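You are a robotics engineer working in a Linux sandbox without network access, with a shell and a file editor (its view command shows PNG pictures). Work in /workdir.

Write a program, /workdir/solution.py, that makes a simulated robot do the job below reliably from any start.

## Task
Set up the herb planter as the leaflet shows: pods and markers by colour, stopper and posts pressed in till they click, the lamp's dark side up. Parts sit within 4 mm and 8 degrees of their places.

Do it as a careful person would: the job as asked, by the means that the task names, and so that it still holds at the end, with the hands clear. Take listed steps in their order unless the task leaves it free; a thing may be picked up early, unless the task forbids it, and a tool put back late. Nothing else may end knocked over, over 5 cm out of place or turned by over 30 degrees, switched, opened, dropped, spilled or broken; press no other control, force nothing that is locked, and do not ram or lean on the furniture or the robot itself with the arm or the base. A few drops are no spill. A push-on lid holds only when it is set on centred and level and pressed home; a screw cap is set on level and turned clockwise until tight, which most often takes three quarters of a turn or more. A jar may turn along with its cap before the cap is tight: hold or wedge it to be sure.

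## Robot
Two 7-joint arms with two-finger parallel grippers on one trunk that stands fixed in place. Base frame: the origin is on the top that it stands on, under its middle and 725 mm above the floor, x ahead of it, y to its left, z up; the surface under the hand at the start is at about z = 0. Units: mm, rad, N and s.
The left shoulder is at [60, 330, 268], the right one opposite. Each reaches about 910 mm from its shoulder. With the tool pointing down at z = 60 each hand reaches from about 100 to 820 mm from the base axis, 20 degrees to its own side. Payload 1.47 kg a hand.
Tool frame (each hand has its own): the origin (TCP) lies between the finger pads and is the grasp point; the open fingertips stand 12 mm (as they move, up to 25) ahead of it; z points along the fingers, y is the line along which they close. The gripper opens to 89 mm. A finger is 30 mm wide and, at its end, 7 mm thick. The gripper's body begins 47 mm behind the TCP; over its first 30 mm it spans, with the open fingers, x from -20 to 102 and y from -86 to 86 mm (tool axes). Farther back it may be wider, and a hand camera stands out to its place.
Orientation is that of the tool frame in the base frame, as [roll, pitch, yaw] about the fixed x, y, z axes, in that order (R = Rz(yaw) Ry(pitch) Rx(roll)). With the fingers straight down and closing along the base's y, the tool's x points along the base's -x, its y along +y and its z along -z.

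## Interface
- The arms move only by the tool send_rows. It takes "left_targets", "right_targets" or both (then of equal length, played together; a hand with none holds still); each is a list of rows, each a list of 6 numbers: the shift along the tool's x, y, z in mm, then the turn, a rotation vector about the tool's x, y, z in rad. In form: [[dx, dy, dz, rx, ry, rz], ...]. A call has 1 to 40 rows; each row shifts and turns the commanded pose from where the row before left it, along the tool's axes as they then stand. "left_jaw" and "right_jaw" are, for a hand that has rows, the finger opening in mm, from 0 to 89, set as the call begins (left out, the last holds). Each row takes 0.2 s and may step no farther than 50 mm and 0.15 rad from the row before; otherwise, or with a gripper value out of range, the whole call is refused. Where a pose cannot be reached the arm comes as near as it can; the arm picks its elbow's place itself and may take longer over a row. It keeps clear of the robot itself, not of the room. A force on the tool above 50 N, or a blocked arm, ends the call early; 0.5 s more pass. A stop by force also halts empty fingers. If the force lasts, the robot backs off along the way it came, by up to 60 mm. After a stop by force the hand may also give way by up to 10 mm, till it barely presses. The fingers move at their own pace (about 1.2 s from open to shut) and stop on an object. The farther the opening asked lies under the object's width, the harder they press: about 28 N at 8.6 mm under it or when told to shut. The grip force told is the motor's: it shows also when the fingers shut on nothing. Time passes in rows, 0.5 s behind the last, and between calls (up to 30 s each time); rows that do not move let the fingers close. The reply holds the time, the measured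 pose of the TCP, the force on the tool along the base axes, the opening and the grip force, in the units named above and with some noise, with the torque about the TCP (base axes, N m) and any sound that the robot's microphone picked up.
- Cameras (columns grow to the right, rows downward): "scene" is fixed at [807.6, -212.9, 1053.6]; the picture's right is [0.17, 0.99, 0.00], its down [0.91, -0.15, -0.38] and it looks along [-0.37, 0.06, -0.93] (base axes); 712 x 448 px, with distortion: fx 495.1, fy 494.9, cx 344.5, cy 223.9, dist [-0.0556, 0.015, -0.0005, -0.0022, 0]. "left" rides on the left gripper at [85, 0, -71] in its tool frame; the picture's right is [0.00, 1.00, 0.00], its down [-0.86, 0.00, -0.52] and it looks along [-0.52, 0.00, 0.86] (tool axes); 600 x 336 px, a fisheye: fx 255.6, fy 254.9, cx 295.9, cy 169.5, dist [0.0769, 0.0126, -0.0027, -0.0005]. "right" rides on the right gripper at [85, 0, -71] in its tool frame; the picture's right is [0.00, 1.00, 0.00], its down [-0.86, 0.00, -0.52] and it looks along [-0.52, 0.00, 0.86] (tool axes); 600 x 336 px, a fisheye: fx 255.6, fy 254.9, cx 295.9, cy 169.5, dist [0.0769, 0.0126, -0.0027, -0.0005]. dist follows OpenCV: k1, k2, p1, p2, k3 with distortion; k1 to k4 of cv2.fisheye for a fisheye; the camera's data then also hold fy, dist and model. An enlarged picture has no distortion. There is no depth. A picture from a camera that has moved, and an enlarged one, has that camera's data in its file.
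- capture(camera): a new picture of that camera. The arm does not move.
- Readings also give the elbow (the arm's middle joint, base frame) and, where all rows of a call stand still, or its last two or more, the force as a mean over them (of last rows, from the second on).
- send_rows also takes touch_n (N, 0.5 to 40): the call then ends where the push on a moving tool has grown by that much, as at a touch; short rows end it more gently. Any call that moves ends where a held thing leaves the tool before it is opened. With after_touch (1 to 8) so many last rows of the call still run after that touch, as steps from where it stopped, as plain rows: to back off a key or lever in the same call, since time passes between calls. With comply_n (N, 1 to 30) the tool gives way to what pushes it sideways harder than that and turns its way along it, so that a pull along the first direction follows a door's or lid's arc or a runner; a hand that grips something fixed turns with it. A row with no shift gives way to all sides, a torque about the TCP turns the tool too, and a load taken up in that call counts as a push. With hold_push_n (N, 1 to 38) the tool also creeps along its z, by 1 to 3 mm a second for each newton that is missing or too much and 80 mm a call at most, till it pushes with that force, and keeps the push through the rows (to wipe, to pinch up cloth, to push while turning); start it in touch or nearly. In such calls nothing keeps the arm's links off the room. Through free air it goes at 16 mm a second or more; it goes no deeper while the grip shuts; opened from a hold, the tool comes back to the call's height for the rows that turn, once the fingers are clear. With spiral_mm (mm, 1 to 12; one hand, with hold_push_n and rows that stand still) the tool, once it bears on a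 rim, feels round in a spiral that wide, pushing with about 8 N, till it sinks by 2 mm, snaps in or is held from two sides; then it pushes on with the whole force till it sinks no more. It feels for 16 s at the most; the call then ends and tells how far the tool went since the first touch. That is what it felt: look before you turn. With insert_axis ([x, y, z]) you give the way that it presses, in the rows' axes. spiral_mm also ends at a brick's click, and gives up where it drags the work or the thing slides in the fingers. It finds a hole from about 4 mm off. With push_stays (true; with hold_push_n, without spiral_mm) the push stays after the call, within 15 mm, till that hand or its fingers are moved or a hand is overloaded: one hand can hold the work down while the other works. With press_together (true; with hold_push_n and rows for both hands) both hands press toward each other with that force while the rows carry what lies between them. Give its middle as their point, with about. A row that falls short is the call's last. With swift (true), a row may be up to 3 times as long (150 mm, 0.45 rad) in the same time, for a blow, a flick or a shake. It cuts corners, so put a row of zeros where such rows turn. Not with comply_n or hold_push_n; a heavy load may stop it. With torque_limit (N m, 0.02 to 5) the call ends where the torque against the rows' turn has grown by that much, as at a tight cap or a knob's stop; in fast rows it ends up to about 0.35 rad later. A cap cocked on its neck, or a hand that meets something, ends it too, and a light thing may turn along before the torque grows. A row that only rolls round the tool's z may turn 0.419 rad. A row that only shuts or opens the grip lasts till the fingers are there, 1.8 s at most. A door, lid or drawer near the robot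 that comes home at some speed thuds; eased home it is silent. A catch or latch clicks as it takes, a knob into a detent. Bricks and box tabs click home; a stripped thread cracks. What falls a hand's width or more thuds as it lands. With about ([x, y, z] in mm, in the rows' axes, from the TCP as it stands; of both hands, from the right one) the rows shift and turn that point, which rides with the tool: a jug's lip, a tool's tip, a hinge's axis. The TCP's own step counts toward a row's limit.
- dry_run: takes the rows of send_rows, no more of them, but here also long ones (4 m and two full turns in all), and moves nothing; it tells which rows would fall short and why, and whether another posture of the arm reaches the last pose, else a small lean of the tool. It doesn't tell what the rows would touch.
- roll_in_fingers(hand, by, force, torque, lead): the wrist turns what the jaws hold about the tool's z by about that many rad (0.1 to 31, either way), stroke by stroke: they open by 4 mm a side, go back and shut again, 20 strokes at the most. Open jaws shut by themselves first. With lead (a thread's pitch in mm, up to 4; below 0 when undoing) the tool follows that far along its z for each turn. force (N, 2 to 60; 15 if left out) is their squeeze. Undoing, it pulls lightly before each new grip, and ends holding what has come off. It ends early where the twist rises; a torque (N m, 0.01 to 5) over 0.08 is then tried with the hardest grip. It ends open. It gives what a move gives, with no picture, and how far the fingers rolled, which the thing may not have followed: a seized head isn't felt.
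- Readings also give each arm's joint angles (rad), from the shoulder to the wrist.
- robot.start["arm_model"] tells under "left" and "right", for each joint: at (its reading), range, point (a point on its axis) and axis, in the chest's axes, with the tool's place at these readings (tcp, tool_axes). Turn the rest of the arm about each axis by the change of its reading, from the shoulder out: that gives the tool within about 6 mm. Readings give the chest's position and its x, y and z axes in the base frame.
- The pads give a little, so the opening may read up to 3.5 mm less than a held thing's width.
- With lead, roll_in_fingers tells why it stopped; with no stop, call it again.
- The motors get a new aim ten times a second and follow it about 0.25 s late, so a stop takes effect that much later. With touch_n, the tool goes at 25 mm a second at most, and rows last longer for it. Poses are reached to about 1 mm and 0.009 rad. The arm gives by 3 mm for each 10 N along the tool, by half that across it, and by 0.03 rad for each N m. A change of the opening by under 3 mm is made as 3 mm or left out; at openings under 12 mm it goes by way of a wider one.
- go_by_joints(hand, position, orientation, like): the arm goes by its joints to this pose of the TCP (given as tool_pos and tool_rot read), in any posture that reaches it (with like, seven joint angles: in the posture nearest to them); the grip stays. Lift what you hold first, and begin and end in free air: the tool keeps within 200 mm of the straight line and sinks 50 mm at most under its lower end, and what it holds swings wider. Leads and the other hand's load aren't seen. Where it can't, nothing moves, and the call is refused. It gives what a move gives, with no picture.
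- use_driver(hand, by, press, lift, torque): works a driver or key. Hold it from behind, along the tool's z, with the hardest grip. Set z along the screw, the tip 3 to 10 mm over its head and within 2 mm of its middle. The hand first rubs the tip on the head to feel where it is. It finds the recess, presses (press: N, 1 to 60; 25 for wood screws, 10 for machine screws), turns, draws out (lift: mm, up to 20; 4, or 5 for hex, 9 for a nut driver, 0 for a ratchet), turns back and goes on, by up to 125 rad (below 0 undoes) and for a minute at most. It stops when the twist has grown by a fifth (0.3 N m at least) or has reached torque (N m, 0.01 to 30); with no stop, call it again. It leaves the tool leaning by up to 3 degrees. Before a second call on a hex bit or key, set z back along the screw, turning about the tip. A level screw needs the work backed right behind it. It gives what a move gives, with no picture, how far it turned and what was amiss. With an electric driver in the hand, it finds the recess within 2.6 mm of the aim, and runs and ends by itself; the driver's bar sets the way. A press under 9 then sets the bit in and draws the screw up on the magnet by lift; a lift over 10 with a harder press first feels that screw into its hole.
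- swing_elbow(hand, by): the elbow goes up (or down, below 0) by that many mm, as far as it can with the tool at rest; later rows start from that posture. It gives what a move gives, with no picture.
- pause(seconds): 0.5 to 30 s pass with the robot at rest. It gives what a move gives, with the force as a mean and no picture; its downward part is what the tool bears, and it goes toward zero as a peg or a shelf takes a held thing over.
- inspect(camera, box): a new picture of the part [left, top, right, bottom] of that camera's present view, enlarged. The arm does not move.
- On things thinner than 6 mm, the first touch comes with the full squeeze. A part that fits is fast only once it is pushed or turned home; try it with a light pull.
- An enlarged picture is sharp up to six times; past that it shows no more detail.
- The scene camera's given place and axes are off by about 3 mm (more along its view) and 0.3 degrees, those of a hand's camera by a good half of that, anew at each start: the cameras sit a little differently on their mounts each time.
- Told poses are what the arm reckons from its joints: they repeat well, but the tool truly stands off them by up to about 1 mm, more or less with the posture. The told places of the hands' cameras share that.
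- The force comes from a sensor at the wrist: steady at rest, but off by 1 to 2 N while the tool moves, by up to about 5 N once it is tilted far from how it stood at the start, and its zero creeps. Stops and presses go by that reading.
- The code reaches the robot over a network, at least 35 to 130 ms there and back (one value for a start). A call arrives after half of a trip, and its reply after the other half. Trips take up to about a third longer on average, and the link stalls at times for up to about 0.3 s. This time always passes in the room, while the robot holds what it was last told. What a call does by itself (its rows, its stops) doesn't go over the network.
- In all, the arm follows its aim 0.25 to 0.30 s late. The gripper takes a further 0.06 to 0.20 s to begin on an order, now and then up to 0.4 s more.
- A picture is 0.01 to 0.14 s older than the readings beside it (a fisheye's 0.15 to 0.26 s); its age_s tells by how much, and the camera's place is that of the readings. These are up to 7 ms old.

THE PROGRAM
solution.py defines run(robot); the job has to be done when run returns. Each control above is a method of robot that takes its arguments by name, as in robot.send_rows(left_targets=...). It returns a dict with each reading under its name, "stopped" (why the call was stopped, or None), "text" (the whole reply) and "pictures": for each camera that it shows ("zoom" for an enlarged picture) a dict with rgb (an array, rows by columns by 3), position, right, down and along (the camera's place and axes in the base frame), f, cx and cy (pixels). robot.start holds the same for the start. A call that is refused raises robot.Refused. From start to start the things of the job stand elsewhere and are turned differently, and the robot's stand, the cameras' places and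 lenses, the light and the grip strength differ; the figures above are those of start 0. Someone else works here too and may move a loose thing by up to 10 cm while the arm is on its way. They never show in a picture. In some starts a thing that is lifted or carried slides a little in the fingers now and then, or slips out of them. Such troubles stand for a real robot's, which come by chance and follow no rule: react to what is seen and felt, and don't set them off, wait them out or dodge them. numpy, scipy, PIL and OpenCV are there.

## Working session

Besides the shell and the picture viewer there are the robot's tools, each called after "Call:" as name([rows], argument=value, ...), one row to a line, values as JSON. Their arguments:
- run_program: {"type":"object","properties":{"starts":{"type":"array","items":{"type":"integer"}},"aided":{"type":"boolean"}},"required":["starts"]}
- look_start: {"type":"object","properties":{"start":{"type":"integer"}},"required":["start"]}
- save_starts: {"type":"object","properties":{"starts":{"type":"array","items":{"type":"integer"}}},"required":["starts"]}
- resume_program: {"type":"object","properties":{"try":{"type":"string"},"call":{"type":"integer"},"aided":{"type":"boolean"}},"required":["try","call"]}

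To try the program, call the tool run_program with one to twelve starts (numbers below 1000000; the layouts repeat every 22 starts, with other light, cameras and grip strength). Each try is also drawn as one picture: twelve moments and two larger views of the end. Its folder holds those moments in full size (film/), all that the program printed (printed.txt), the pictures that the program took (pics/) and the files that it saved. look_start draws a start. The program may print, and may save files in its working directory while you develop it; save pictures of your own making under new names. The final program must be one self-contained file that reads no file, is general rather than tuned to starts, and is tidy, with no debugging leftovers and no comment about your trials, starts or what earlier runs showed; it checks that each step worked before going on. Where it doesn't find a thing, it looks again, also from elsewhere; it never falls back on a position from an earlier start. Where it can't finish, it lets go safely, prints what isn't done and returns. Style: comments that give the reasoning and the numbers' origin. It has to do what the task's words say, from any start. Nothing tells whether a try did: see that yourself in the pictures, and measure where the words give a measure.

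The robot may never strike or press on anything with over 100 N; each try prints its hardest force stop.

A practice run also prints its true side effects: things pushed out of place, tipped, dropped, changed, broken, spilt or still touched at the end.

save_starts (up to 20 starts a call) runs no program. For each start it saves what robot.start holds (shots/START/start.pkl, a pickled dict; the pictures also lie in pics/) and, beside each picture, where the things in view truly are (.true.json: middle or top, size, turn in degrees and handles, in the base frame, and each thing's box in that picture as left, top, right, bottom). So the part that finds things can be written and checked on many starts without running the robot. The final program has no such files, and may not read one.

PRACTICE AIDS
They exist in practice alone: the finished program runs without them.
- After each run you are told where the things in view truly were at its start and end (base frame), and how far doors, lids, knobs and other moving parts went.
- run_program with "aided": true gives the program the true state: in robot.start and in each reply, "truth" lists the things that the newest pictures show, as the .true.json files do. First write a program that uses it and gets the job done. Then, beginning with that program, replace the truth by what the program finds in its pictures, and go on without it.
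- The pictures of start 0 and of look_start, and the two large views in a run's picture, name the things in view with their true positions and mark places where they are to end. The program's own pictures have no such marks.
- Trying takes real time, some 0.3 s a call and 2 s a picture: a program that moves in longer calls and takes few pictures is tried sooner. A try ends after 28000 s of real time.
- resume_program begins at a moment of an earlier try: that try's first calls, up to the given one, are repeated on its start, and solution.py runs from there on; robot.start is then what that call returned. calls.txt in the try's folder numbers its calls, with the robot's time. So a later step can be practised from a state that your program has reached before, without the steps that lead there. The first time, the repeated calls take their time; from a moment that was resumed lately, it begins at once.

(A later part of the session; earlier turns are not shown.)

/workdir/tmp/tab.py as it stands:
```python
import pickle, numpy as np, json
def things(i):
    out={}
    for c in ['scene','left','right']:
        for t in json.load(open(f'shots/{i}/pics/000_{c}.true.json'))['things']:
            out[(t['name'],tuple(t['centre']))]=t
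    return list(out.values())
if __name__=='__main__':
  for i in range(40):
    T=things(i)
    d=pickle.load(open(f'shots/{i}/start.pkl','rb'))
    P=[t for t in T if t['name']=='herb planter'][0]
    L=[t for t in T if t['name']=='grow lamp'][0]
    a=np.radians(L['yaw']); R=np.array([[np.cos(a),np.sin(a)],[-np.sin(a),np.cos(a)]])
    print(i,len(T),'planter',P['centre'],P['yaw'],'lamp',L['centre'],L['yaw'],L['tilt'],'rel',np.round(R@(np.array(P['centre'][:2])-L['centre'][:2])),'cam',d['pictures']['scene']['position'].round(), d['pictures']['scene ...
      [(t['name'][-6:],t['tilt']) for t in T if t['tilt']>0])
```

```bash
cd /workdir && cat src/e_arm.py && cat tmp/u7.py && cat tmp/ed.py
```

```text
# ---------------------------------------------------------------------------------------- the arms

DOWN = np.diag([1.0, -1.0, -1.0])  # fingers straight down, the hand camera on the +x side

WRIST = 247.0  # the last three axes meet so far behind the TCP
Step = namedtuple("Step", "tool joints")


class Trouble(Exception):
    """A step did not work; the job looks again and tries anew."""


def link_reach(opening):
    """A finger rides on two parallel 55 mm links: how far they reach outward and forward."""
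    outward = opening / 2 - 9.0
    return outward, np.sqrt(55.0 ** 2 - outward ** 2)


def fingertip(opening):
    """How far the fingertips stand ahead of the TCP: 12 when open, 25 when nearly shut."""
    return link_reach(opening)[1] - 30.0


@lru_cache(None)
def gripper(opening):
    """The gripper's solids in the tool frame (measured in pictures of it) and points on their surface."""
    pad, tip = opening / 2, fingertip(opening)
    outward, forward = link_reach(opening)
    pivot = np.array([0, 35.0, -91.0])
    joint = pivot + [0, outward, forward]
    knuckle = pivot + turn(-0.38 * X) @ (joint - pivot) * 0.9
    finger = (box((-16, 16), (pad, pad + 7.5), (tip - 40, tip))
              + box((-9, 9), (pad + 7.5, pad + 14), (tip - 40, tip - 8))
              + box((-14, 14), (pad + 4, pad + 18), (tip - 54, tip - 40))
              + bar(joint, [0, pad + 11, tip - 46], 12, 7.5)
              + bar(knuckle - 0.2 * (joint - knuckle), joint, 7, 7.5) + bar(pivot, knuckle, 7, 7))
    fingers = finger + finger.moved(pose(R=turn(np.pi * Z)))
    body = (box((-24, 30), (-52, 52), (-75, -47)) + box((-35, 36), (-51, 51), (-150, -75))
            + box((-57, -35), (-25, 25), (-122, -82)))
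    camera = box((75, 109), (-13, 13), (-101, -67)) + bar([35, 0, -122], [85, 0, -88], 7, 6)
    points = np.vstack(fingers.surfaces(8) + (body + camera).surfaces(13))
    return fingers + body, points[points[:, 2] > -125]


class Arm:
    """One arm: its readings, a model that foretells its posture, and moves given as poses."""

    def __init__(self, robot, side):
        self.robot, self.side = robot, side
        model = robot.start["arm_model"][side]
        chest = np.array(robot.start["chest position"])
        self.at, self.range = np.array(model["at"]), np.array(model["range"])
        self.points, self.axes = np.array(model["point"]) + chest, unit(np.array(model["axis"]))
        self.tool_at = pose(model["tcp"] + chest, np.array(model["tool_axes"]).T)
        self.shoulder = self.points[0]
        self.limbs = [complex(z, x) for x, _, z in np.diff(self.forward(np.zeros(7))[1][[0, 3, 4]], axis=0)]
        self.mount_error = np.eye(4)  # how the camera truly sits, against where it is said to sit
        self.load, self.load_pose = None, None  # the part in the fingers, and its pose in the tool frame
        self.clicks = 0  # how many it has heard
        self.read(robot.start)
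        self.aim = self.tool  # the commanded pose, from which the next rows count
        self.camera = inverse(self.tool) @ camera_pose(robot.start["pictures"][side])
        # Out to the side, the hand hides nothing from the scene camera and clears the leaflet (270 mm high).
        outward = np.sign(self.shoulder[1])
        self.rest = pose([380, 560 * outward, 380], turn(0.3 * outward * Z) @ DOWN)
        self.column = cylinder(66, 0, 215, *self.shoulder[:2])
        # The robot will not let its arms come closer to each other than about 40 mm.
        self.resting_solids = self.solids(self.posture(self.rest), self.rest, radius=85)

    def read(self, reply):
        side = self.side
        roll, pitch, yaw = reply[side + "_tool_rot"]
        self.tool = pose(reply[side + "_tool_pos"], turn(yaw * Z) @ turn(pitch * Y) @ turn(roll * X))
        self.joints = np.array(reply[side + "_joint angles"])
        self.force = np.array(reply[side + "_contact_force"])
        self.opening, self.squeeze = reply[side + "_grip_width"], reply[side + "_grip_force"]
        self.clicks += len(re.findall("heard:.*(snap|click)", reply["text"]))
        if self.load:
            self.load.pose = self.tool @ self.load_pose

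    def forward(self, joints):
        """The tool's pose, and each joint's point and axis, for these joint angles."""
        R, t, points, axes = np.eye(3), np.zeros(3), [], []
        for point, axis, change in zip(self.points, self.axes, joints - self.at):
            points.append(R @ point + t)
            axes.append(R @ axis)
            R = R @ turn(axis * change)
            t = points[-1] - R @ point
        return pose(t, R) @ self.tool_at, np.array(points), np.array(axes)

    def follow(self, joints, goal):
        """The joints at `goal`, reached as the arm does it, by the least joint motion; None if out of reach."""
        for _ in range(30):
            T, points, axes = self.forward(joints)
            # Lengths are scaled by 300 mm so that they weigh about as much as angles.
            error = np.r_[(goal[:3, 3] - T[:3, 3]) / 300, rotvec(goal[:3, :3] @ T[:3, :3].T)]
            if norm(error) < 0.01:
                return joints if self.in_range(joints, 0.04) and joints[3] > 0.5 else None
            J = np.r_[np.cross(axes, T[:3, 3] - points).T / 300, axes.T]
            step = J.T @ np.linalg.solve(J @ J.T + 1e-3 * np.eye(6), error)
            joints = joints + step * min(1.0, 0.5 / np.abs(step).max())
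        return None

    def in_range(self, joints, margin):
        return ((joints > self.range[:, 0] + margin) & (joints < self.range[:, 1] - margin)).all()

    def posture(self, goal):
        """The joints for `goal` with the elbow straight above the line from shoulder to wrist; None if there are none."""
        wrist = goal[:3, 3] - WRIST * goal[:3, 2] - self.shoulder
        # In the arm's upright plane, as complex numbers: height + i * radius.
        target, (upper, fore) = complex(wrist[2], norm(wrist[:2])), self.limbs
        bend = (abs(target) ** 2 - abs(upper) ** 2 - abs(fore) ** 2) / (2 * abs(upper * fore))
        if abs(bend) > 0.96:  # nearly stretched, the arm gets slow and inexact
            return None
        elbow = np.arccos(bend) + np.angle(upper / fore)
        joints = np.array([self.axes[0][2] * heading(wrist), np.angle(target / (upper + fore * np.exp(1j * elbow))),
                           0, elbow, 0, 0, 0])
        T, _, axes = self.forward(joints)
        hinge, joints[5] = unit(np.cross(T[:3, 2], goal[:3, 2])), angle(T[:3, 2], goal[:3, 2])
        if hinge @ axes[5] < -0.2 and joints[5] < 1.3:  # rather bend the wrist back than twist the forearm right round
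            hinge, joints[5] = -hinge, -joints[5]
        joints[4] = np.arctan2(np.cross(axes[5], hinge) @ axes[4], axes[5] @ hinge)
        T, _, axes = self.forward(joints)
        joints[6] = np.arctan2(np.cross(T[:3, 0], goal[:3, 0]) @ axes[6], T[:3, 0] @ goal[:3, 0])
        return joints if self.in_range(joints, 0.2) else None

    def links(self, joints):
        """Centres of balls of 48 mm radius that fill the links, with the housings beside joints 2, 4 and 6."""
        T, p, a = self.forward(joints)
        share = np.linspace(0, 1, 6)[:, None]
        forearm_end = p[4] + a[4] * ((p[3] - p[4]) @ a[4])
        upper, fore = p[1] + share * (p[2] - p[1]), p[4] + share * (forearm_end - p[4])
        wrist = T[:3, 3] - np.array([[160], [205], [250]]) * T[:3, 2]
        housings = [middle + side * out for side in (-1, 1) for middle, out in
                    ((upper[1], 55 * a[1]), (p[3], 55 * a[3]), (fore[4], 40 * a[3]), (p[5], 40 * a[5]))]
        return np.vstack([upper[1:], fore, wrist, housings])

    def solids(self, joints, tool, radius=50):
        balls = [cylinder(radius, z - 0.9 * radius, z + 0.9 * radius, x, y) for x, y, z in self.links(joints)]
        return sum(balls, self.column + gripper(round(self.opening))[0].moved(tool))

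    def send(self, path, jaw=None, **options):
        """Plays a list of poses as rows and returns the last reply."""
        for first in range(0, len(path), 40):
            rows = []
            for T in path[first:first + 40]:
                step = inverse(self.aim) @ T
                rows.append([float(v) for v in np.r_[step[:3, 3], rotvec(step[:3, :3])].round(6)])
                self.aim = T
            options[self.side + "_targets"] = rows
            if jaw is not None:
                options[self.side + "_jaw"] = float(jaw)
            reply = self.robot.send_rows(**options)
            self.read(reply)
            fell_short = "out of reach" in reply["text"]
            if reply["stopped"] or fell_short or "hold_push_n" in options:
                self.aim = self.tool
                if fell_short:
                    raise Trouble(f"the {self.side} hand fell short of its aim")
                break
        return reply

    def move(self, goal, jaw=None, step=30, **options):
        return self.send(between(self.aim, goal, step), jaw, **options)

    def set_fingers(self, opening):
        self.send([self.aim], opening)

    def settle(self, goal, points):
        """The joints stick, which leaves the tool up to 1 mm off. Nudges it till these points of it are in place."""
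        for _ in range(3):
            if norm(apply(goal, points) - apply(self.tool, points), axis=1).max() < 0.55:
                break
            self.move(goal @ inverse(self.tool) @ self.aim)

    def push_down(self, force, rows=6, **options):
        """Lets the tool creep down till it pushes with this force."""
        down = [float(v) for v in -self.aim[2, :3]]
        return self.send([self.aim] * rows, hold_push_n=force, insert_axis=down, **options)

    def shaft(self, T, joints):
        """Steps straight up from pose T, as far as the arm gets or there can be need."""
        steps = []
        while joints is not None and not (steps and T[2, 3] > 470):
            steps.append(Step(T, joints))
            T = shifted(T, 35 * Z)
            joints = self.follow(joints, T)
        return steps

    def across(self, first, last):
        """Steps of about a row's length from one step to another, in which all joints turn evenly."""
        coarse = [self.forward(joints)[0] for joints in np.linspace(first.joints, last.joints, 5)]
        length = max(max(apart(A, B) / 44, norm(rotvec(A[:3, :3].T @ B[:3, :3])) / 0.13)
                     for A, B in zip(coarse, coarse[1:]))
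        inner = np.linspace(first.joints, last.joints, int(4 * length) + 2)[1:-1]
        return [Step(self.forward(joints)[0], joints) for joints in inner] + [last]

    def keeps_posture(self, joints, steps):
        """Whether rows along the steps, in which the arm picks its own joint angles, stay close to theirs."""
        for step in steps:
            joints = self.follow(joints, step.tool)
            if joints is None or np.abs(joints - step.joints).max() > (0.6 if self.load else 0.1):
                return False
        return True

    def go_by_joints(self, step):
        R = step.tool[:3, :3]
        angles = [np.arctan2(R[2, 1], R[2, 2]), np.arctan2(-R[2, 0], norm(R[:2, 0])), heading(R[:, 0])]
        reply = self.robot.go_by_joints(hand=self.side, position=step.tool[:3, 3].tolist(),
                                        orientation=[float(a) for a in angles], like=step.joints.tolist())
        self.read(reply)
        self.aim = self.tool if reply["stopped"] else step.tool
        return reply

    def travel(self, rise, across, descent, jaw=None):
        """Goes up, across and down. Rows are gentler on a load, but going by the joints sets the posture right."""
        def expect_free(reply):
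            if reply["stopped"]:
                raise Trouble(f"the {self.side} hand was stopped on its way")

        rows = rise[1:] + across + descent[1:]
        if not self.keeps_posture(rise[-1].joints, across + descent):
            expect_free(self.send([step.tool for step in rise], jaw))
            # Over a dozen steps the joints' way is straight enough for the robot to take it as it is.
            for step in across[::-12][::-1]:
                expect_free(self.go_by_joints(step))
            rows = descent[1:]
        if rows:
            expect_free(self.send([step.tool for step in rows], jaw))
        goal = descent[-1].tool
        if apart(self.tool, goal) > 3:  # after a stop the robot's aim can differ from the one kept here
            self.aim = self.tool
            expect_free(self.move(goal))
        self.aim = goal


from t7 import *
W,arms=true_world(3); P=Planner(W,arms); P.unseen=Solids(); s=leaflet_steps(W.planter,HERBS)[12]; p=[p for p in W.parts if p.kind is STOPPER][0]
rng=np.random.default_rng(0)
for a in arms:
    print(np.round(a.limbs),a.forward(np.zeros(7))[2].round(1).tolist())
    for i in range(3):
        T=pose([rng.uniform(350,650),rng.uniform(-100,100),130],turn(rng.normal(size=3)*[.4,.4,0])@turn(rng.uniform(-2,2)*Z)@DOWN); j=a.posture(T)
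        if j is not None: print(j,(a.forward(j)[0]-T)[:3,3],np.abs(a.forward(j)[0]-T)[:3,:3].max().round(3))
F={k:'src/'+v+'.py' for k,v in dict(a='a_head',b='b_geometry',c='c_models',d='d_vision',e='e_arm',f='f_planner',g='g_job').items()}
def sub(f,a,b):
    f=F.get(f,f); s=open(f).read(); assert s.count(a)==1,(f,s.count(a),a); open(f,'w').write(s.replace(a,b))
def cut(f,a,b,new=''):
    """replace from marker a up to (not including) marker b (None: end of file)"""
    f=F.get(f,f); s=open(f).read(); assert s.count(a)==1,(f,s.count(a),a); i=s.index(a); j=len(s) if b is None else s.index(b,i+1); open(f,'w').write(s[:i]+new+s[j:])
```

```bash
cd /workdir && cat src/f_planner.py && cat tmp/t7.py
```

```text
# ---------------------------------------------------------------------------------------- planning

# Each part's width between the pads, and the points (x, z) on it at which it may be held, the best one
# first. The fingertips reach 10 mm past that point; the stopper's 22 leaves them 2 mm above the planter.
GRIPS = {BASKET: (44, [(0, 34), (0, 22), (9, 34), (-9, 34), (0, 10)]),
         DOME: (52, [(0, 24), (9, 24), (-9, 24), (0, 15)]),
         STOPPER: (30, [(0, 22), (0, 14)]), POST: (16, [(0, 100), (0, 65), (0, 45)]),
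         LAMP: (36, [(0, 6), (0, 13), (35, 9), (-35, 9), (68, 6), (-68, 6)]),
         **dict.fromkeys(PODS.values(), (36, [(0, 40), (0, 24), (9, 40), (-9, 40), (0, 10)])),
         **dict.fromkeys(MARKERS.values(), (6, [(0, 72)]))}
PAST = 10.0
WIDER_TO_GRASP, WIDER_TO_RELEASE = (18, 9), 10  # the fingers open less where room is short
WIDE = 80  # so far apart, the fingers hide little from the hand camera
GOOD_ENOUGH = 3.6  # about the cost of a hand that leans by 45 degrees at both ends of a carry, in tight room
STAND_OFF = 75.0  # from so far back the hand camera sees a part whole, clear of the fingers
OVER_ALL = 235.0  # from this height a short part can be carried over the posts
OVER_SEAT = 25.0  # a held part is looked at when it is so far above what it goes into


class Seat:
    """Where a part is to go: a pose in the frame of the thing `on`.

    `depth` is the way from first contact to home. A part that `slides` may be let go once it is a third
    of the way in, as the fingers cannot follow it down; one that `clicks` has to be pressed.
    """

    def __init__(self, kind, on, T, depth=0.0, slides=False, clicks=False):
        self.kind, self.on, self.local, self.depth, self.slides, self.clicks = kind, on, T, depth, slides, clicks
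        self.part, self.awaits_click = None, clicks

    @property
    def pose(self):
        return self.on.pose @ self.local


def leaflet_steps(planter, herbs):
    """The seats in the leaflet's order. The planter's holes are 32 mm deep, the filler's 8 mm."""
    def seats(kinds, places, z, depth, **how):
        return [Seat(kind, planter, pose([*at, z]), depth, **how) for kind, at in zip(kinds, places)]

    return (seats([BASKET] * 3, WELLS, 28, 32, slides=True)
            + seats([PODS[herb] for herb in herbs], WELLS, 32, 40, slides=True)  # on the basket's floor
            + seats([DOME] * 3, WELLS, PLANTER_TOP, 20)
            + seats([MARKERS[herb] for herb in herbs], MARKER_HOLES, 28, 32)
            + seats([STOPPER], [FILLER], 52, 8, clicks=True)
            + seats([POST] * 2, POST_HOLES, 28, 32, clicks=True)
            + seats([LAMP], [np.mean(POST_HOLES, 0)], 148, 14))  # on the posts' shoulders


# A pose for one arm's tool, what it costs, and whatever else goes with it.
Choice = namedtuple("Choice", "cost arm tool detail")
NO_CHOICE = Choice(np.inf, None, None, None)
Move = namedtuple("Move", "part seat opening")


def backed(T, distance):
    return shifted(T, -distance * T[:3, 2])


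def lean_cost(lean):
    return 1.2 * lean ** 2 + 0.3 * lean


def like_turns(kind):
    """The turns about its z that leave a part as it was; a marker has its name on both sides."""
    return around(24 if kind.is_round else 2)


def cheapest(choices, extra_cost, bound=np.inf):
    """The best choice under `bound`. `extra_cost` is slow, so it is asked only where it can matter."""
    best = NO_CHOICE
    for choice in sorted(choices, key=lambda choice: choice.cost):
        if choice.cost >= min(bound, best.cost - 0.03):
            break
        cost = choice.cost + extra_cost(choice)
        if cost < min(bound, best.cost):
            best = choice._replace(cost=cost)
    return best


class Planner:
    """Chooses grasps, viewpoints and paths that are in reach and clear of everything known."""

    def __init__(self, world, arms):
        self.world, self.arms = world, arms
        self.failed = []  # choices that did not work out
        self.unseen = box((-1500, 1500), (-1500, 1500), (0, 150))  # till all parts are found: a post's height

    @contextmanager
    def trying(self, choice):
        """A choice that ends in trouble is remembered, so that another one is tried next time."""
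        self.failed.append(choice)
        yield
        self.failed.pop()

    def ground(self):
        return TABLE + self.world.board.solids

    def obstacles(self, arm, *without):
        other = next(other for other in self.arms if other is not arm)
        return self.world.solids(arm.load, *without) + self.unseen + arm.column + other.resting_solids

    def choice(self, arm, T, cost=0.0, detail=None):
        """Costs a tool pose: best is an upright hand, the wrist's roll near its middle, the arm half bent."""
        wrist = T[:3, 3] - WRIST * T[:3, 2] - arm.shoulder
        if T[2, 2] > -0.1 or norm(wrist) > 770:
            return NO_CHOICE
        lean = np.arccos(min(1.0, -T[2, 2]))
        roll = wrap(heading(wrist) - heading(T[:2, 0] + [-T[1, 1], T[0, 1]]))
        stretch = max(0.0, norm(wrist) - 540, 300 - norm(wrist[:2])) / 100
        repeats = sum(old.arm is arm and apart(old.tool, T) < 25 and np.abs(old.tool - T)[:3, :3].max() < 0.3
                      for old in self.failed)
        return Choice(cost + lean_cost(lean) + 0.01 * roll ** 4 + 0.2 * stretch ** 2 + 2 * repeats,
                      arm, T, detail)

    def strain(self, arm, poses, opening, obstacles):
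        """The added cost of tight room at these poses; infinite if the hand would touch or cannot get there."""
        room, points = 15.0, gripper(opening)[1]
        if self.ground().clearance(apply(poses[0], points), 5) < 2:
            return np.inf
        for T in poses:
            room = obstacles.clearance(apply(T, points), room)
            if room < 2.5:
                return np.inf
        top = shifted(poses[-1], max(0.0, OVER_ALL - poses[-1][2, 3]) * Z)
        for T in (poses[0], top):
            joints = arm.posture(T)
            if joints is None or not self.links_clear(arm, joints, obstacles + self.ground(), 14):
                return np.inf
        return 1.5 * (1 - room / 15) ** 2

    def links_clear(self, arm, joints, solids, margin):
        links = arm.links(joints)
        # No camera watches the room behind the robot, so there the elbow stays near the shoulder.
        if joints[1] < -0.65 + 0.008 * margin and not self.world.on_table(links[4:6], margin - 30).all():
            return False
        solids = solids.only(norm(solids.poses[:, :2, 3] - arm.shoulder[:2], axis=1) > 1)  # not its own column
        return solids.clearance(links, 70) > 48 + margin

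    def route(self, arm, goal, opening):
        """The lowest way up, across and down to `goal`. Across, it keeps 20 mm from all things; else 1 mm will do."""
        points = gripper(round(max(opening, arm.opening)))[1]
        if arm.load:
            points = np.vstack([points, apply(arm.load_pose, arm.load.kind.points)])
        solids = self.obstacles(arm) + self.ground()

        def free_part(steps, margin):
            for count, (A, B) in enumerate(zip(steps, steps[1:]), 1):
                swept = np.vstack([apply(T, points) for T in between(A.tool, B.tool, 20)])
                if solids.clearance(swept, 21) < margin or not self.links_clear(arm, B.joints, solids, margin / 4):
                    return steps[:count]
            return steps

        def free_shaft(T, joints):
            """Rising out of a holder, a part is at first within that holder's solid."""
            room = solids.clearance(apply(T, points))
            return free_part(arm.shaft(T, joints), min(1.0, room - 1) if room > -2 else -40)

        up, down = free_shaft(arm.aim, arm.joints), free_shaft(goal, arm.posture(goal))
        for floor in sorted(step.tool[2, 3] for step in up + down)[1:] if down else ():
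            rise, descent = ([step for step in shaft if step.tool[2, 3] <= floor] or shaft[:1] for shaft in (up, down))
            across = arm.across(rise[-1], descent[-1])
            if len(free_part(rise[-1:] + across, 20)) > len(across):
                return rise, across, descent[::-1]
        return None

    def viewpoint(self, arms, thing, preference=lambda sight: 0.0, rolls=(0.0,)):
        """A pose from which a hand camera sees the thing; `preference` costs the direction from it to the camera."""
        choices, points = [], apply(thing.pose, thing.kind.points)
        others = self.world.solids(thing)
        for arm, distance, lean, yaw in itertools.product(arms, (125, 170, 230), (0, 0.3, 0.6, 0.9), around(12)):
            outward = unit((thing.middle - arm.shoulder) * [1, 1, 0])
            T = backed(pose(thing.middle, turn(lean * np.cross(outward, Z)) @ turn(yaw * Z) @ DOWN), distance)
            eye = apply(T, arm.camera[:3, 3])
            cost = distance / 300 + 0.3 * (arm.aim is arm.rest) + preference(unit(eye - thing.middle))
            choices.append(self.choice(arm, T, cost, eye))

        def extra_cost(choice):
            poses = [backed(choice.tool, -20) @ pose(R=turn(roll * Z)) for roll in rolls]
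            middle = choice.arm.posture(choice.tool)
            if middle is None or abs(middle[6]) + max(rolls) > 2.8:
                return np.inf
            return (3 * others.hide(points, choice.detail).mean()
                    + self.strain(choice.arm, poses, WIDE, self.obstacles(choice.arm)))

        return cheapest(choices, extra_cost)

    def way_out(self, part):
        """The sideways shift, if any, after which the part can rise freely (it may stand partly under the lamp)."""
        points = apply(part.pose, part.kind.points)
        others = self.world.solids(part).near(part.middle, 200)
        least = np.minimum(others.distances(points).min(1) - 1.5, 2.0)
        for shift in [0 * X, *radial(around(12), 10), *radial(around(12), 20), *radial(around(12), 40)]:
            steps = [shift / 2, shift] + [shift + z * Z for z in (8, 16, 28, 42, 60)]
            if (others.distances(np.vstack([points + step for step in steps])).min(1) > least).all():
                return shift
        return 0 * X

    def pick(self, arm, part, grip, shift, obstacles, bound):
        """The best turn about the part's axis of a grip (the tool's pose in the part's frame), with its opening."""
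        kind = part.kind
        level = heading(part.pose[2, :2]) if kind.is_round else 0.0  # at this turn the fingers close level
        choices = [self.choice(arm, part.pose @ pose(R=turn((level + a) * Z)) @ grip) for a in like_turns(kind)]
        choices = [choice._replace(cost=choice.cost + 0.5 * i, detail=GRIPS[kind][0] + wider)
                   for choice in choices for i, wider in enumerate(WIDER_TO_GRASP)]

        def extra_cost(choice):
            advance = fingertip(GRIPS[kind][0]) - fingertip(choice.detail)
            poses = [backed(choice.tool, d) for d in (-advance, 20, 45, STAND_OFF)]
            poses += [shifted(choice.tool, shift + z * Z) for z in (0, 40, 100)]
            return self.strain(arm, poses, choice.detail, obstacles)

        return cheapest(choices, extra_cost, bound)

    def place(self, arm, grip, seat, obstacles, bound=np.inf):
        """The best tool pose for letting go at the seat; its detail is the part's pose there, in the seat's frame."""
        kind = seat.kind
        opening = GRIPS[kind][0] + WIDER_TO_RELEASE
        early = max(0.0, seat.depth + 2.5 - apply(grip, gripper(GRIPS[kind][0])[1])[:, 2].min()) * seat.slides
        if early > 0.67 * seat.depth:
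            return NO_CHOICE
        ends = [pose(early * Z, turn(a * Z)) for a in like_turns(kind)]
        choices = [self.choice(arm, seat.pose @ end @ grip, early / 50, end) for end in ends]

        def extra_cost(choice):
            poses = [backed(choice.tool, d) for d in (1, 25, STAND_OFF)]
            poses += [shifted(choice.tool, z * Z) for z in (25, seat.depth - early + OVER_SEAT + 25)]
            return self.strain(arm, poses, opening, obstacles) / 2

        return cheapest(choices, extra_cost, bound)

    def press(self, seat):
        """The best tool pose at which the shut fingertips bear on the top of the part in the seat."""
        aside = 8.0 * (seat.kind is BASKET)  # so that they meet its rim
        top = apply(seat.pose, [0, 0, seat.kind.size[2]])
        poses = [pose(top, turn(yaw * Z) @ DOWN) @ pose([aside, 0, -fingertip(0)]) for yaw in around(24)]
        choices = [self.choice(arm, T, 0.3 * (arm.aim is arm.rest)) for arm in self.arms for T in poses]
        return cheapest(choices, lambda choice: self.strain(choice.arm, [choice.tool], 0,
                                                            self.obstacles(choice.arm, seat.part)))

    def transfer(self, part, seats, bound=12.0):
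        """The best grasp of the part with which it can be put on one of the seats."""
        kind, best, shift = part.kind, NO_CHOICE, self.way_out(part)
        width, holds = GRIPS[kind]
        holder = kind.holder.moved(part.pose) if part.shape is not kind else Solids()
        obstacles = {arm: self.obstacles(arm, part) + holder for arm in self.arms}
        leans = sorted(np.arange(-11, 13) * np.pi / 12, key=lambda lean: abs(abs(lean) - part.tilt / 2))
        for (rank, (x, z)), lean, arm in itertools.product(enumerate(holds), leans, self.arms):
            cost = 0.4 * min(rank, 1) + 0.05 * rank + 0.35 * (arm.aim is arm.rest)
            at_pick, at_seat = (lean_cost(abs(abs(lean) - angle(T[:3, 2], Z))) for T in (part.pose, seats[0].pose))
            if cost + at_pick + at_seat >= bound:
                continue
            grip = backed(pose([x, 0, z], DOWN @ turn(lean * Y)), fingertip(width) - PAST)
            if kind.solids.clearance(apply(grip, gripper(width + 10)[1])) < 4:
                continue
            pick = self.pick(arm, part, grip, shift, obstacles[arm], bound - cost - at_seat)
            for seat in seats if pick.arm else ():
                total = cost + pick.cost + self.place(arm, grip, seat, obstacles[arm], bound - cost - pick.cost).cost
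                if total < bound:
                    best, bound = pick._replace(cost=total, detail=Move(part, seat, pick.detail)), total - 0.03
        return best

    def free_spots(self, part):
        """Some roomy places on the board or the table, away from their edges; those near the planter first."""
        world = self.world
        spots = apply(world.board.pose, list(itertools.product(range(-560, 561, 20), range(-140, 241, 20), [0])))
        margin = world.board.margin(spots)
        spots[:, 2] = BOARD_TOP * (margin > 0)
        spots = spots[(np.abs(margin + 10) > part.kind.size.max() / 2 + 25) & world.on_table(spots, 75)]
        others = sum((arm.column for arm in self.arms), world.solids(part))
        room = others.distances(spots + 35 * Z).min(0) - part.kind.size.max() / 2
        worth = np.minimum(room, 70) - 0.1 * norm(spots - world.planter.middle, axis=1)
        chosen = []
        for i in np.argsort(-worth):
            if room[i] > 18 and all(norm(spots[i] - spot) > 90 for spot in chosen):
                chosen.append(spots[i])
        return chosen[:8]

    def rests(self, part, R):
        """Seats on the free spots for the part turned by R."""
        low = (part.kind.points @ R[2]).min()
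        board = self.world.board
        return [Seat(part.kind, board, inverse(board.pose) @ pose(spot - R @ part.kind.middle * [1, 1, 0] - low * Z, R))
                for spot in self.free_spots(part)]

    def next_move(self, parts, seat):
        """A grasp that takes one of the parts to the seat, or to a place from which it can be taken there."""
        direct = NO_CHOICE
        for part in sorted(parts, key=lambda part: part.tilt):
            direct = min(direct, self.transfer(part, [seat], min(direct.cost, 8)), key=lambda choice: choice.cost)
        for part in parts if direct.cost > GOOD_ENOUGH and seat.kind is not LAMP else ():
            standing = self.rests(part, np.eye(3)) if part.kind.with_holder is part.kind else []
            lying = [self.rests(part, turn(a * Z) @ turn(np.pi / 2 * X))[:4] for a in around(6 if part.tilt > 1 else 0)]
            for rests in (standing, list(itertools.chain(*zip(*lying)))):
                first = self.transfer(part, rests, min(direct.cost - 1, 8)) if rests else NO_CHOICE
                for rest in [first.detail.seat] + rests if first.arm else ():
                    here, part.pose = part.pose, rest.pose
                    onward = self.transfer(part, [seat], GOOD_ENOUGH)
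                    part.pose = here
                    move = self.transfer(part, [rest], first.cost + 1) if onward.arm else NO_CHOICE
                    if move.arm:
                        return move
        return direct


from lib import *
from tab import things
class R_: pass
def true_world(k):
    truth=things(k); d=pickle.load(open(f'shots/{k}/start.pkl','rb')); r=R_(); r.start=d
    arms=[Arm(r,s) for s in('left','right')]
    Lt=true_pose([t for t in truth if t['name']=='grow lamp'][0]); Pt=true_pose([t for t in truth if t['name']=='herb planter'][0])
    B=Thing(BOARD,Lt@pose([0,-85,-52]))
    try: F=pickle.load(open(f'tmp/fix{k}.pkl','rb'))
    except FileNotFoundError:
        ov=View(undist(d['pictures']['scene']),np.eye(4),sum((a.solids(a.joints,a.tool) for a in arms),Solids()))
        L=find_around(LEAFLET,apply(B.pose,[0,220,0]),250,[B.pose[:3,:3]@turn(a*Z)@turn(LEAFLET_SLOPE*X) for a in np.arange(-.6,.61,.05)],ov,Solids())
        F=dict(leaflet=L.pose,table=apply(B.pose,[[-600,-180,0],[420,-180,0],[420,500,0],[-600,500,0]])); pickle.dump(F,open(f'tmp/fix{k}.pkl','wb'))
    W=World(Thing(PLANTER,Pt),B,Thing(LEAFLET,F['leaflet']),F['table'])
    for t in truth:
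        if t['name']=='herb planter' or 'post' in t['name']: continue
        sh=shape_of(t['name']).with_holder; T=true_pose(t); c=np.array(t['centre'])
        if t['tilt']>0:
            u=apply(inverse(B.pose),c); o=np.abs(u[:2])-[340,150]; i=o.argmax(); out=B.pose[:3,i]*np.sign(u[i])
            R=turn(np.radians(t['tilt'])*np.cross(Z,out)); T=pose(c-R@sh.middle,R)
        W.parts.append(Thing(sh,T))
    W.parts+=[Thing(POST.with_holder,Lt@pose([u,30,-40])) for u in(-180,200)]
    for a in arms: a.aim=a.tool=a.rest; a.joints=a.posture(a.rest)
    return W,arms
if __name__=='__main__':
  for k in (map(int,sys.argv[1:]) if sys.argv[1:] else range(22)):
    W,arms=true_world(k); P=Planner(W,arms); P.unseen=Solids(); t0=time.time(); out=[]
    def go(a,T,op):
        for o in arms:
            if o is not a and o.aim is not o.rest and T is not a.rest: go(o,o.rest,60)
        p=P.route(a,T,op)
        if p is None: out.append('NOROUTE'+('rest' if T is a.rest else 'load' if a.load else '')); print('   ',a.side,a.aim[:3,3],T[:3,3]); why(P,a,T,op)
        elif a.load and not a.keeps_posture(p[0][-1].joints,p[1]+p[2]): out.append('j')
        a.aim=a.tool=T; j=a.posture(T); a.joints=a.joints if j is None else j; a.opening=op
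    for seat in leaflet_steps(W.planter,HERBS):
        c=[p for p in W.parts if p.kind is seat.kind and not p.seat]
        if not c: out.append('-'); continue
        p=min(c,key=lambda p:p.tilt+norm(p.middle-seat.pose[:3,3])/1000)
        for it in range(3):
            m=P.next_move(c,seat)
            if not m.arm: out.append(f'FAIL {p.kind.name} {apply(inverse(W.board.pose),p.middle).round()} t{p.tilt:.1f}'); break
            p,st,op=m.detail; a=m.arm; w=GRIPS[p.kind][0]; sh=P.way_out(p); go(a,backed(m.tool,STAND_OFF),op)
            g=inverse(p.pose)@m.tool
            if p.shape is not p.kind: W.empty_holders+=p.kind.holder.moved(p.pose)
            p.shape=p.kind; a.load=p; a.load_pose=inverse(g); a.aim=shifted(m.tool,sh+35*Z); a.opening=w; a.joints=a.follow(a.joints,a.aim)
            pl=P.place(a,g,st,P.obstacles(a))
            go(a,shifted(pl.tool,(st.depth-pl.detail[2,3]+OVER_SEAT)*Z),w); a.load=None; a.aim=backed(pl.tool,STAND_OFF); a.joints=a.follow(a.joints,a.aim); p.pose=st.pose
            l=[int(round(np.degrees(angle(T[:3,2],-Z)))) for T in(m.tool,pl.tool)]
            out.append(a.side[0].upper()+(f'[{p.kind.name[-6:]} {m.cost:.1f} {l[0]}/{l[1]}'+(' stage' if st is not seat else '')+(' shift' if sh.any() else '')+']' if m.cost>2.2 or max(l)>30 or sh.any() else ''))
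            if st is seat: break
        p.pose=seat.pose; p.seat=seat; p.shape=p.kind
    print(k,' '.join(out),round(time.time()-t0,1),flush=True)
```

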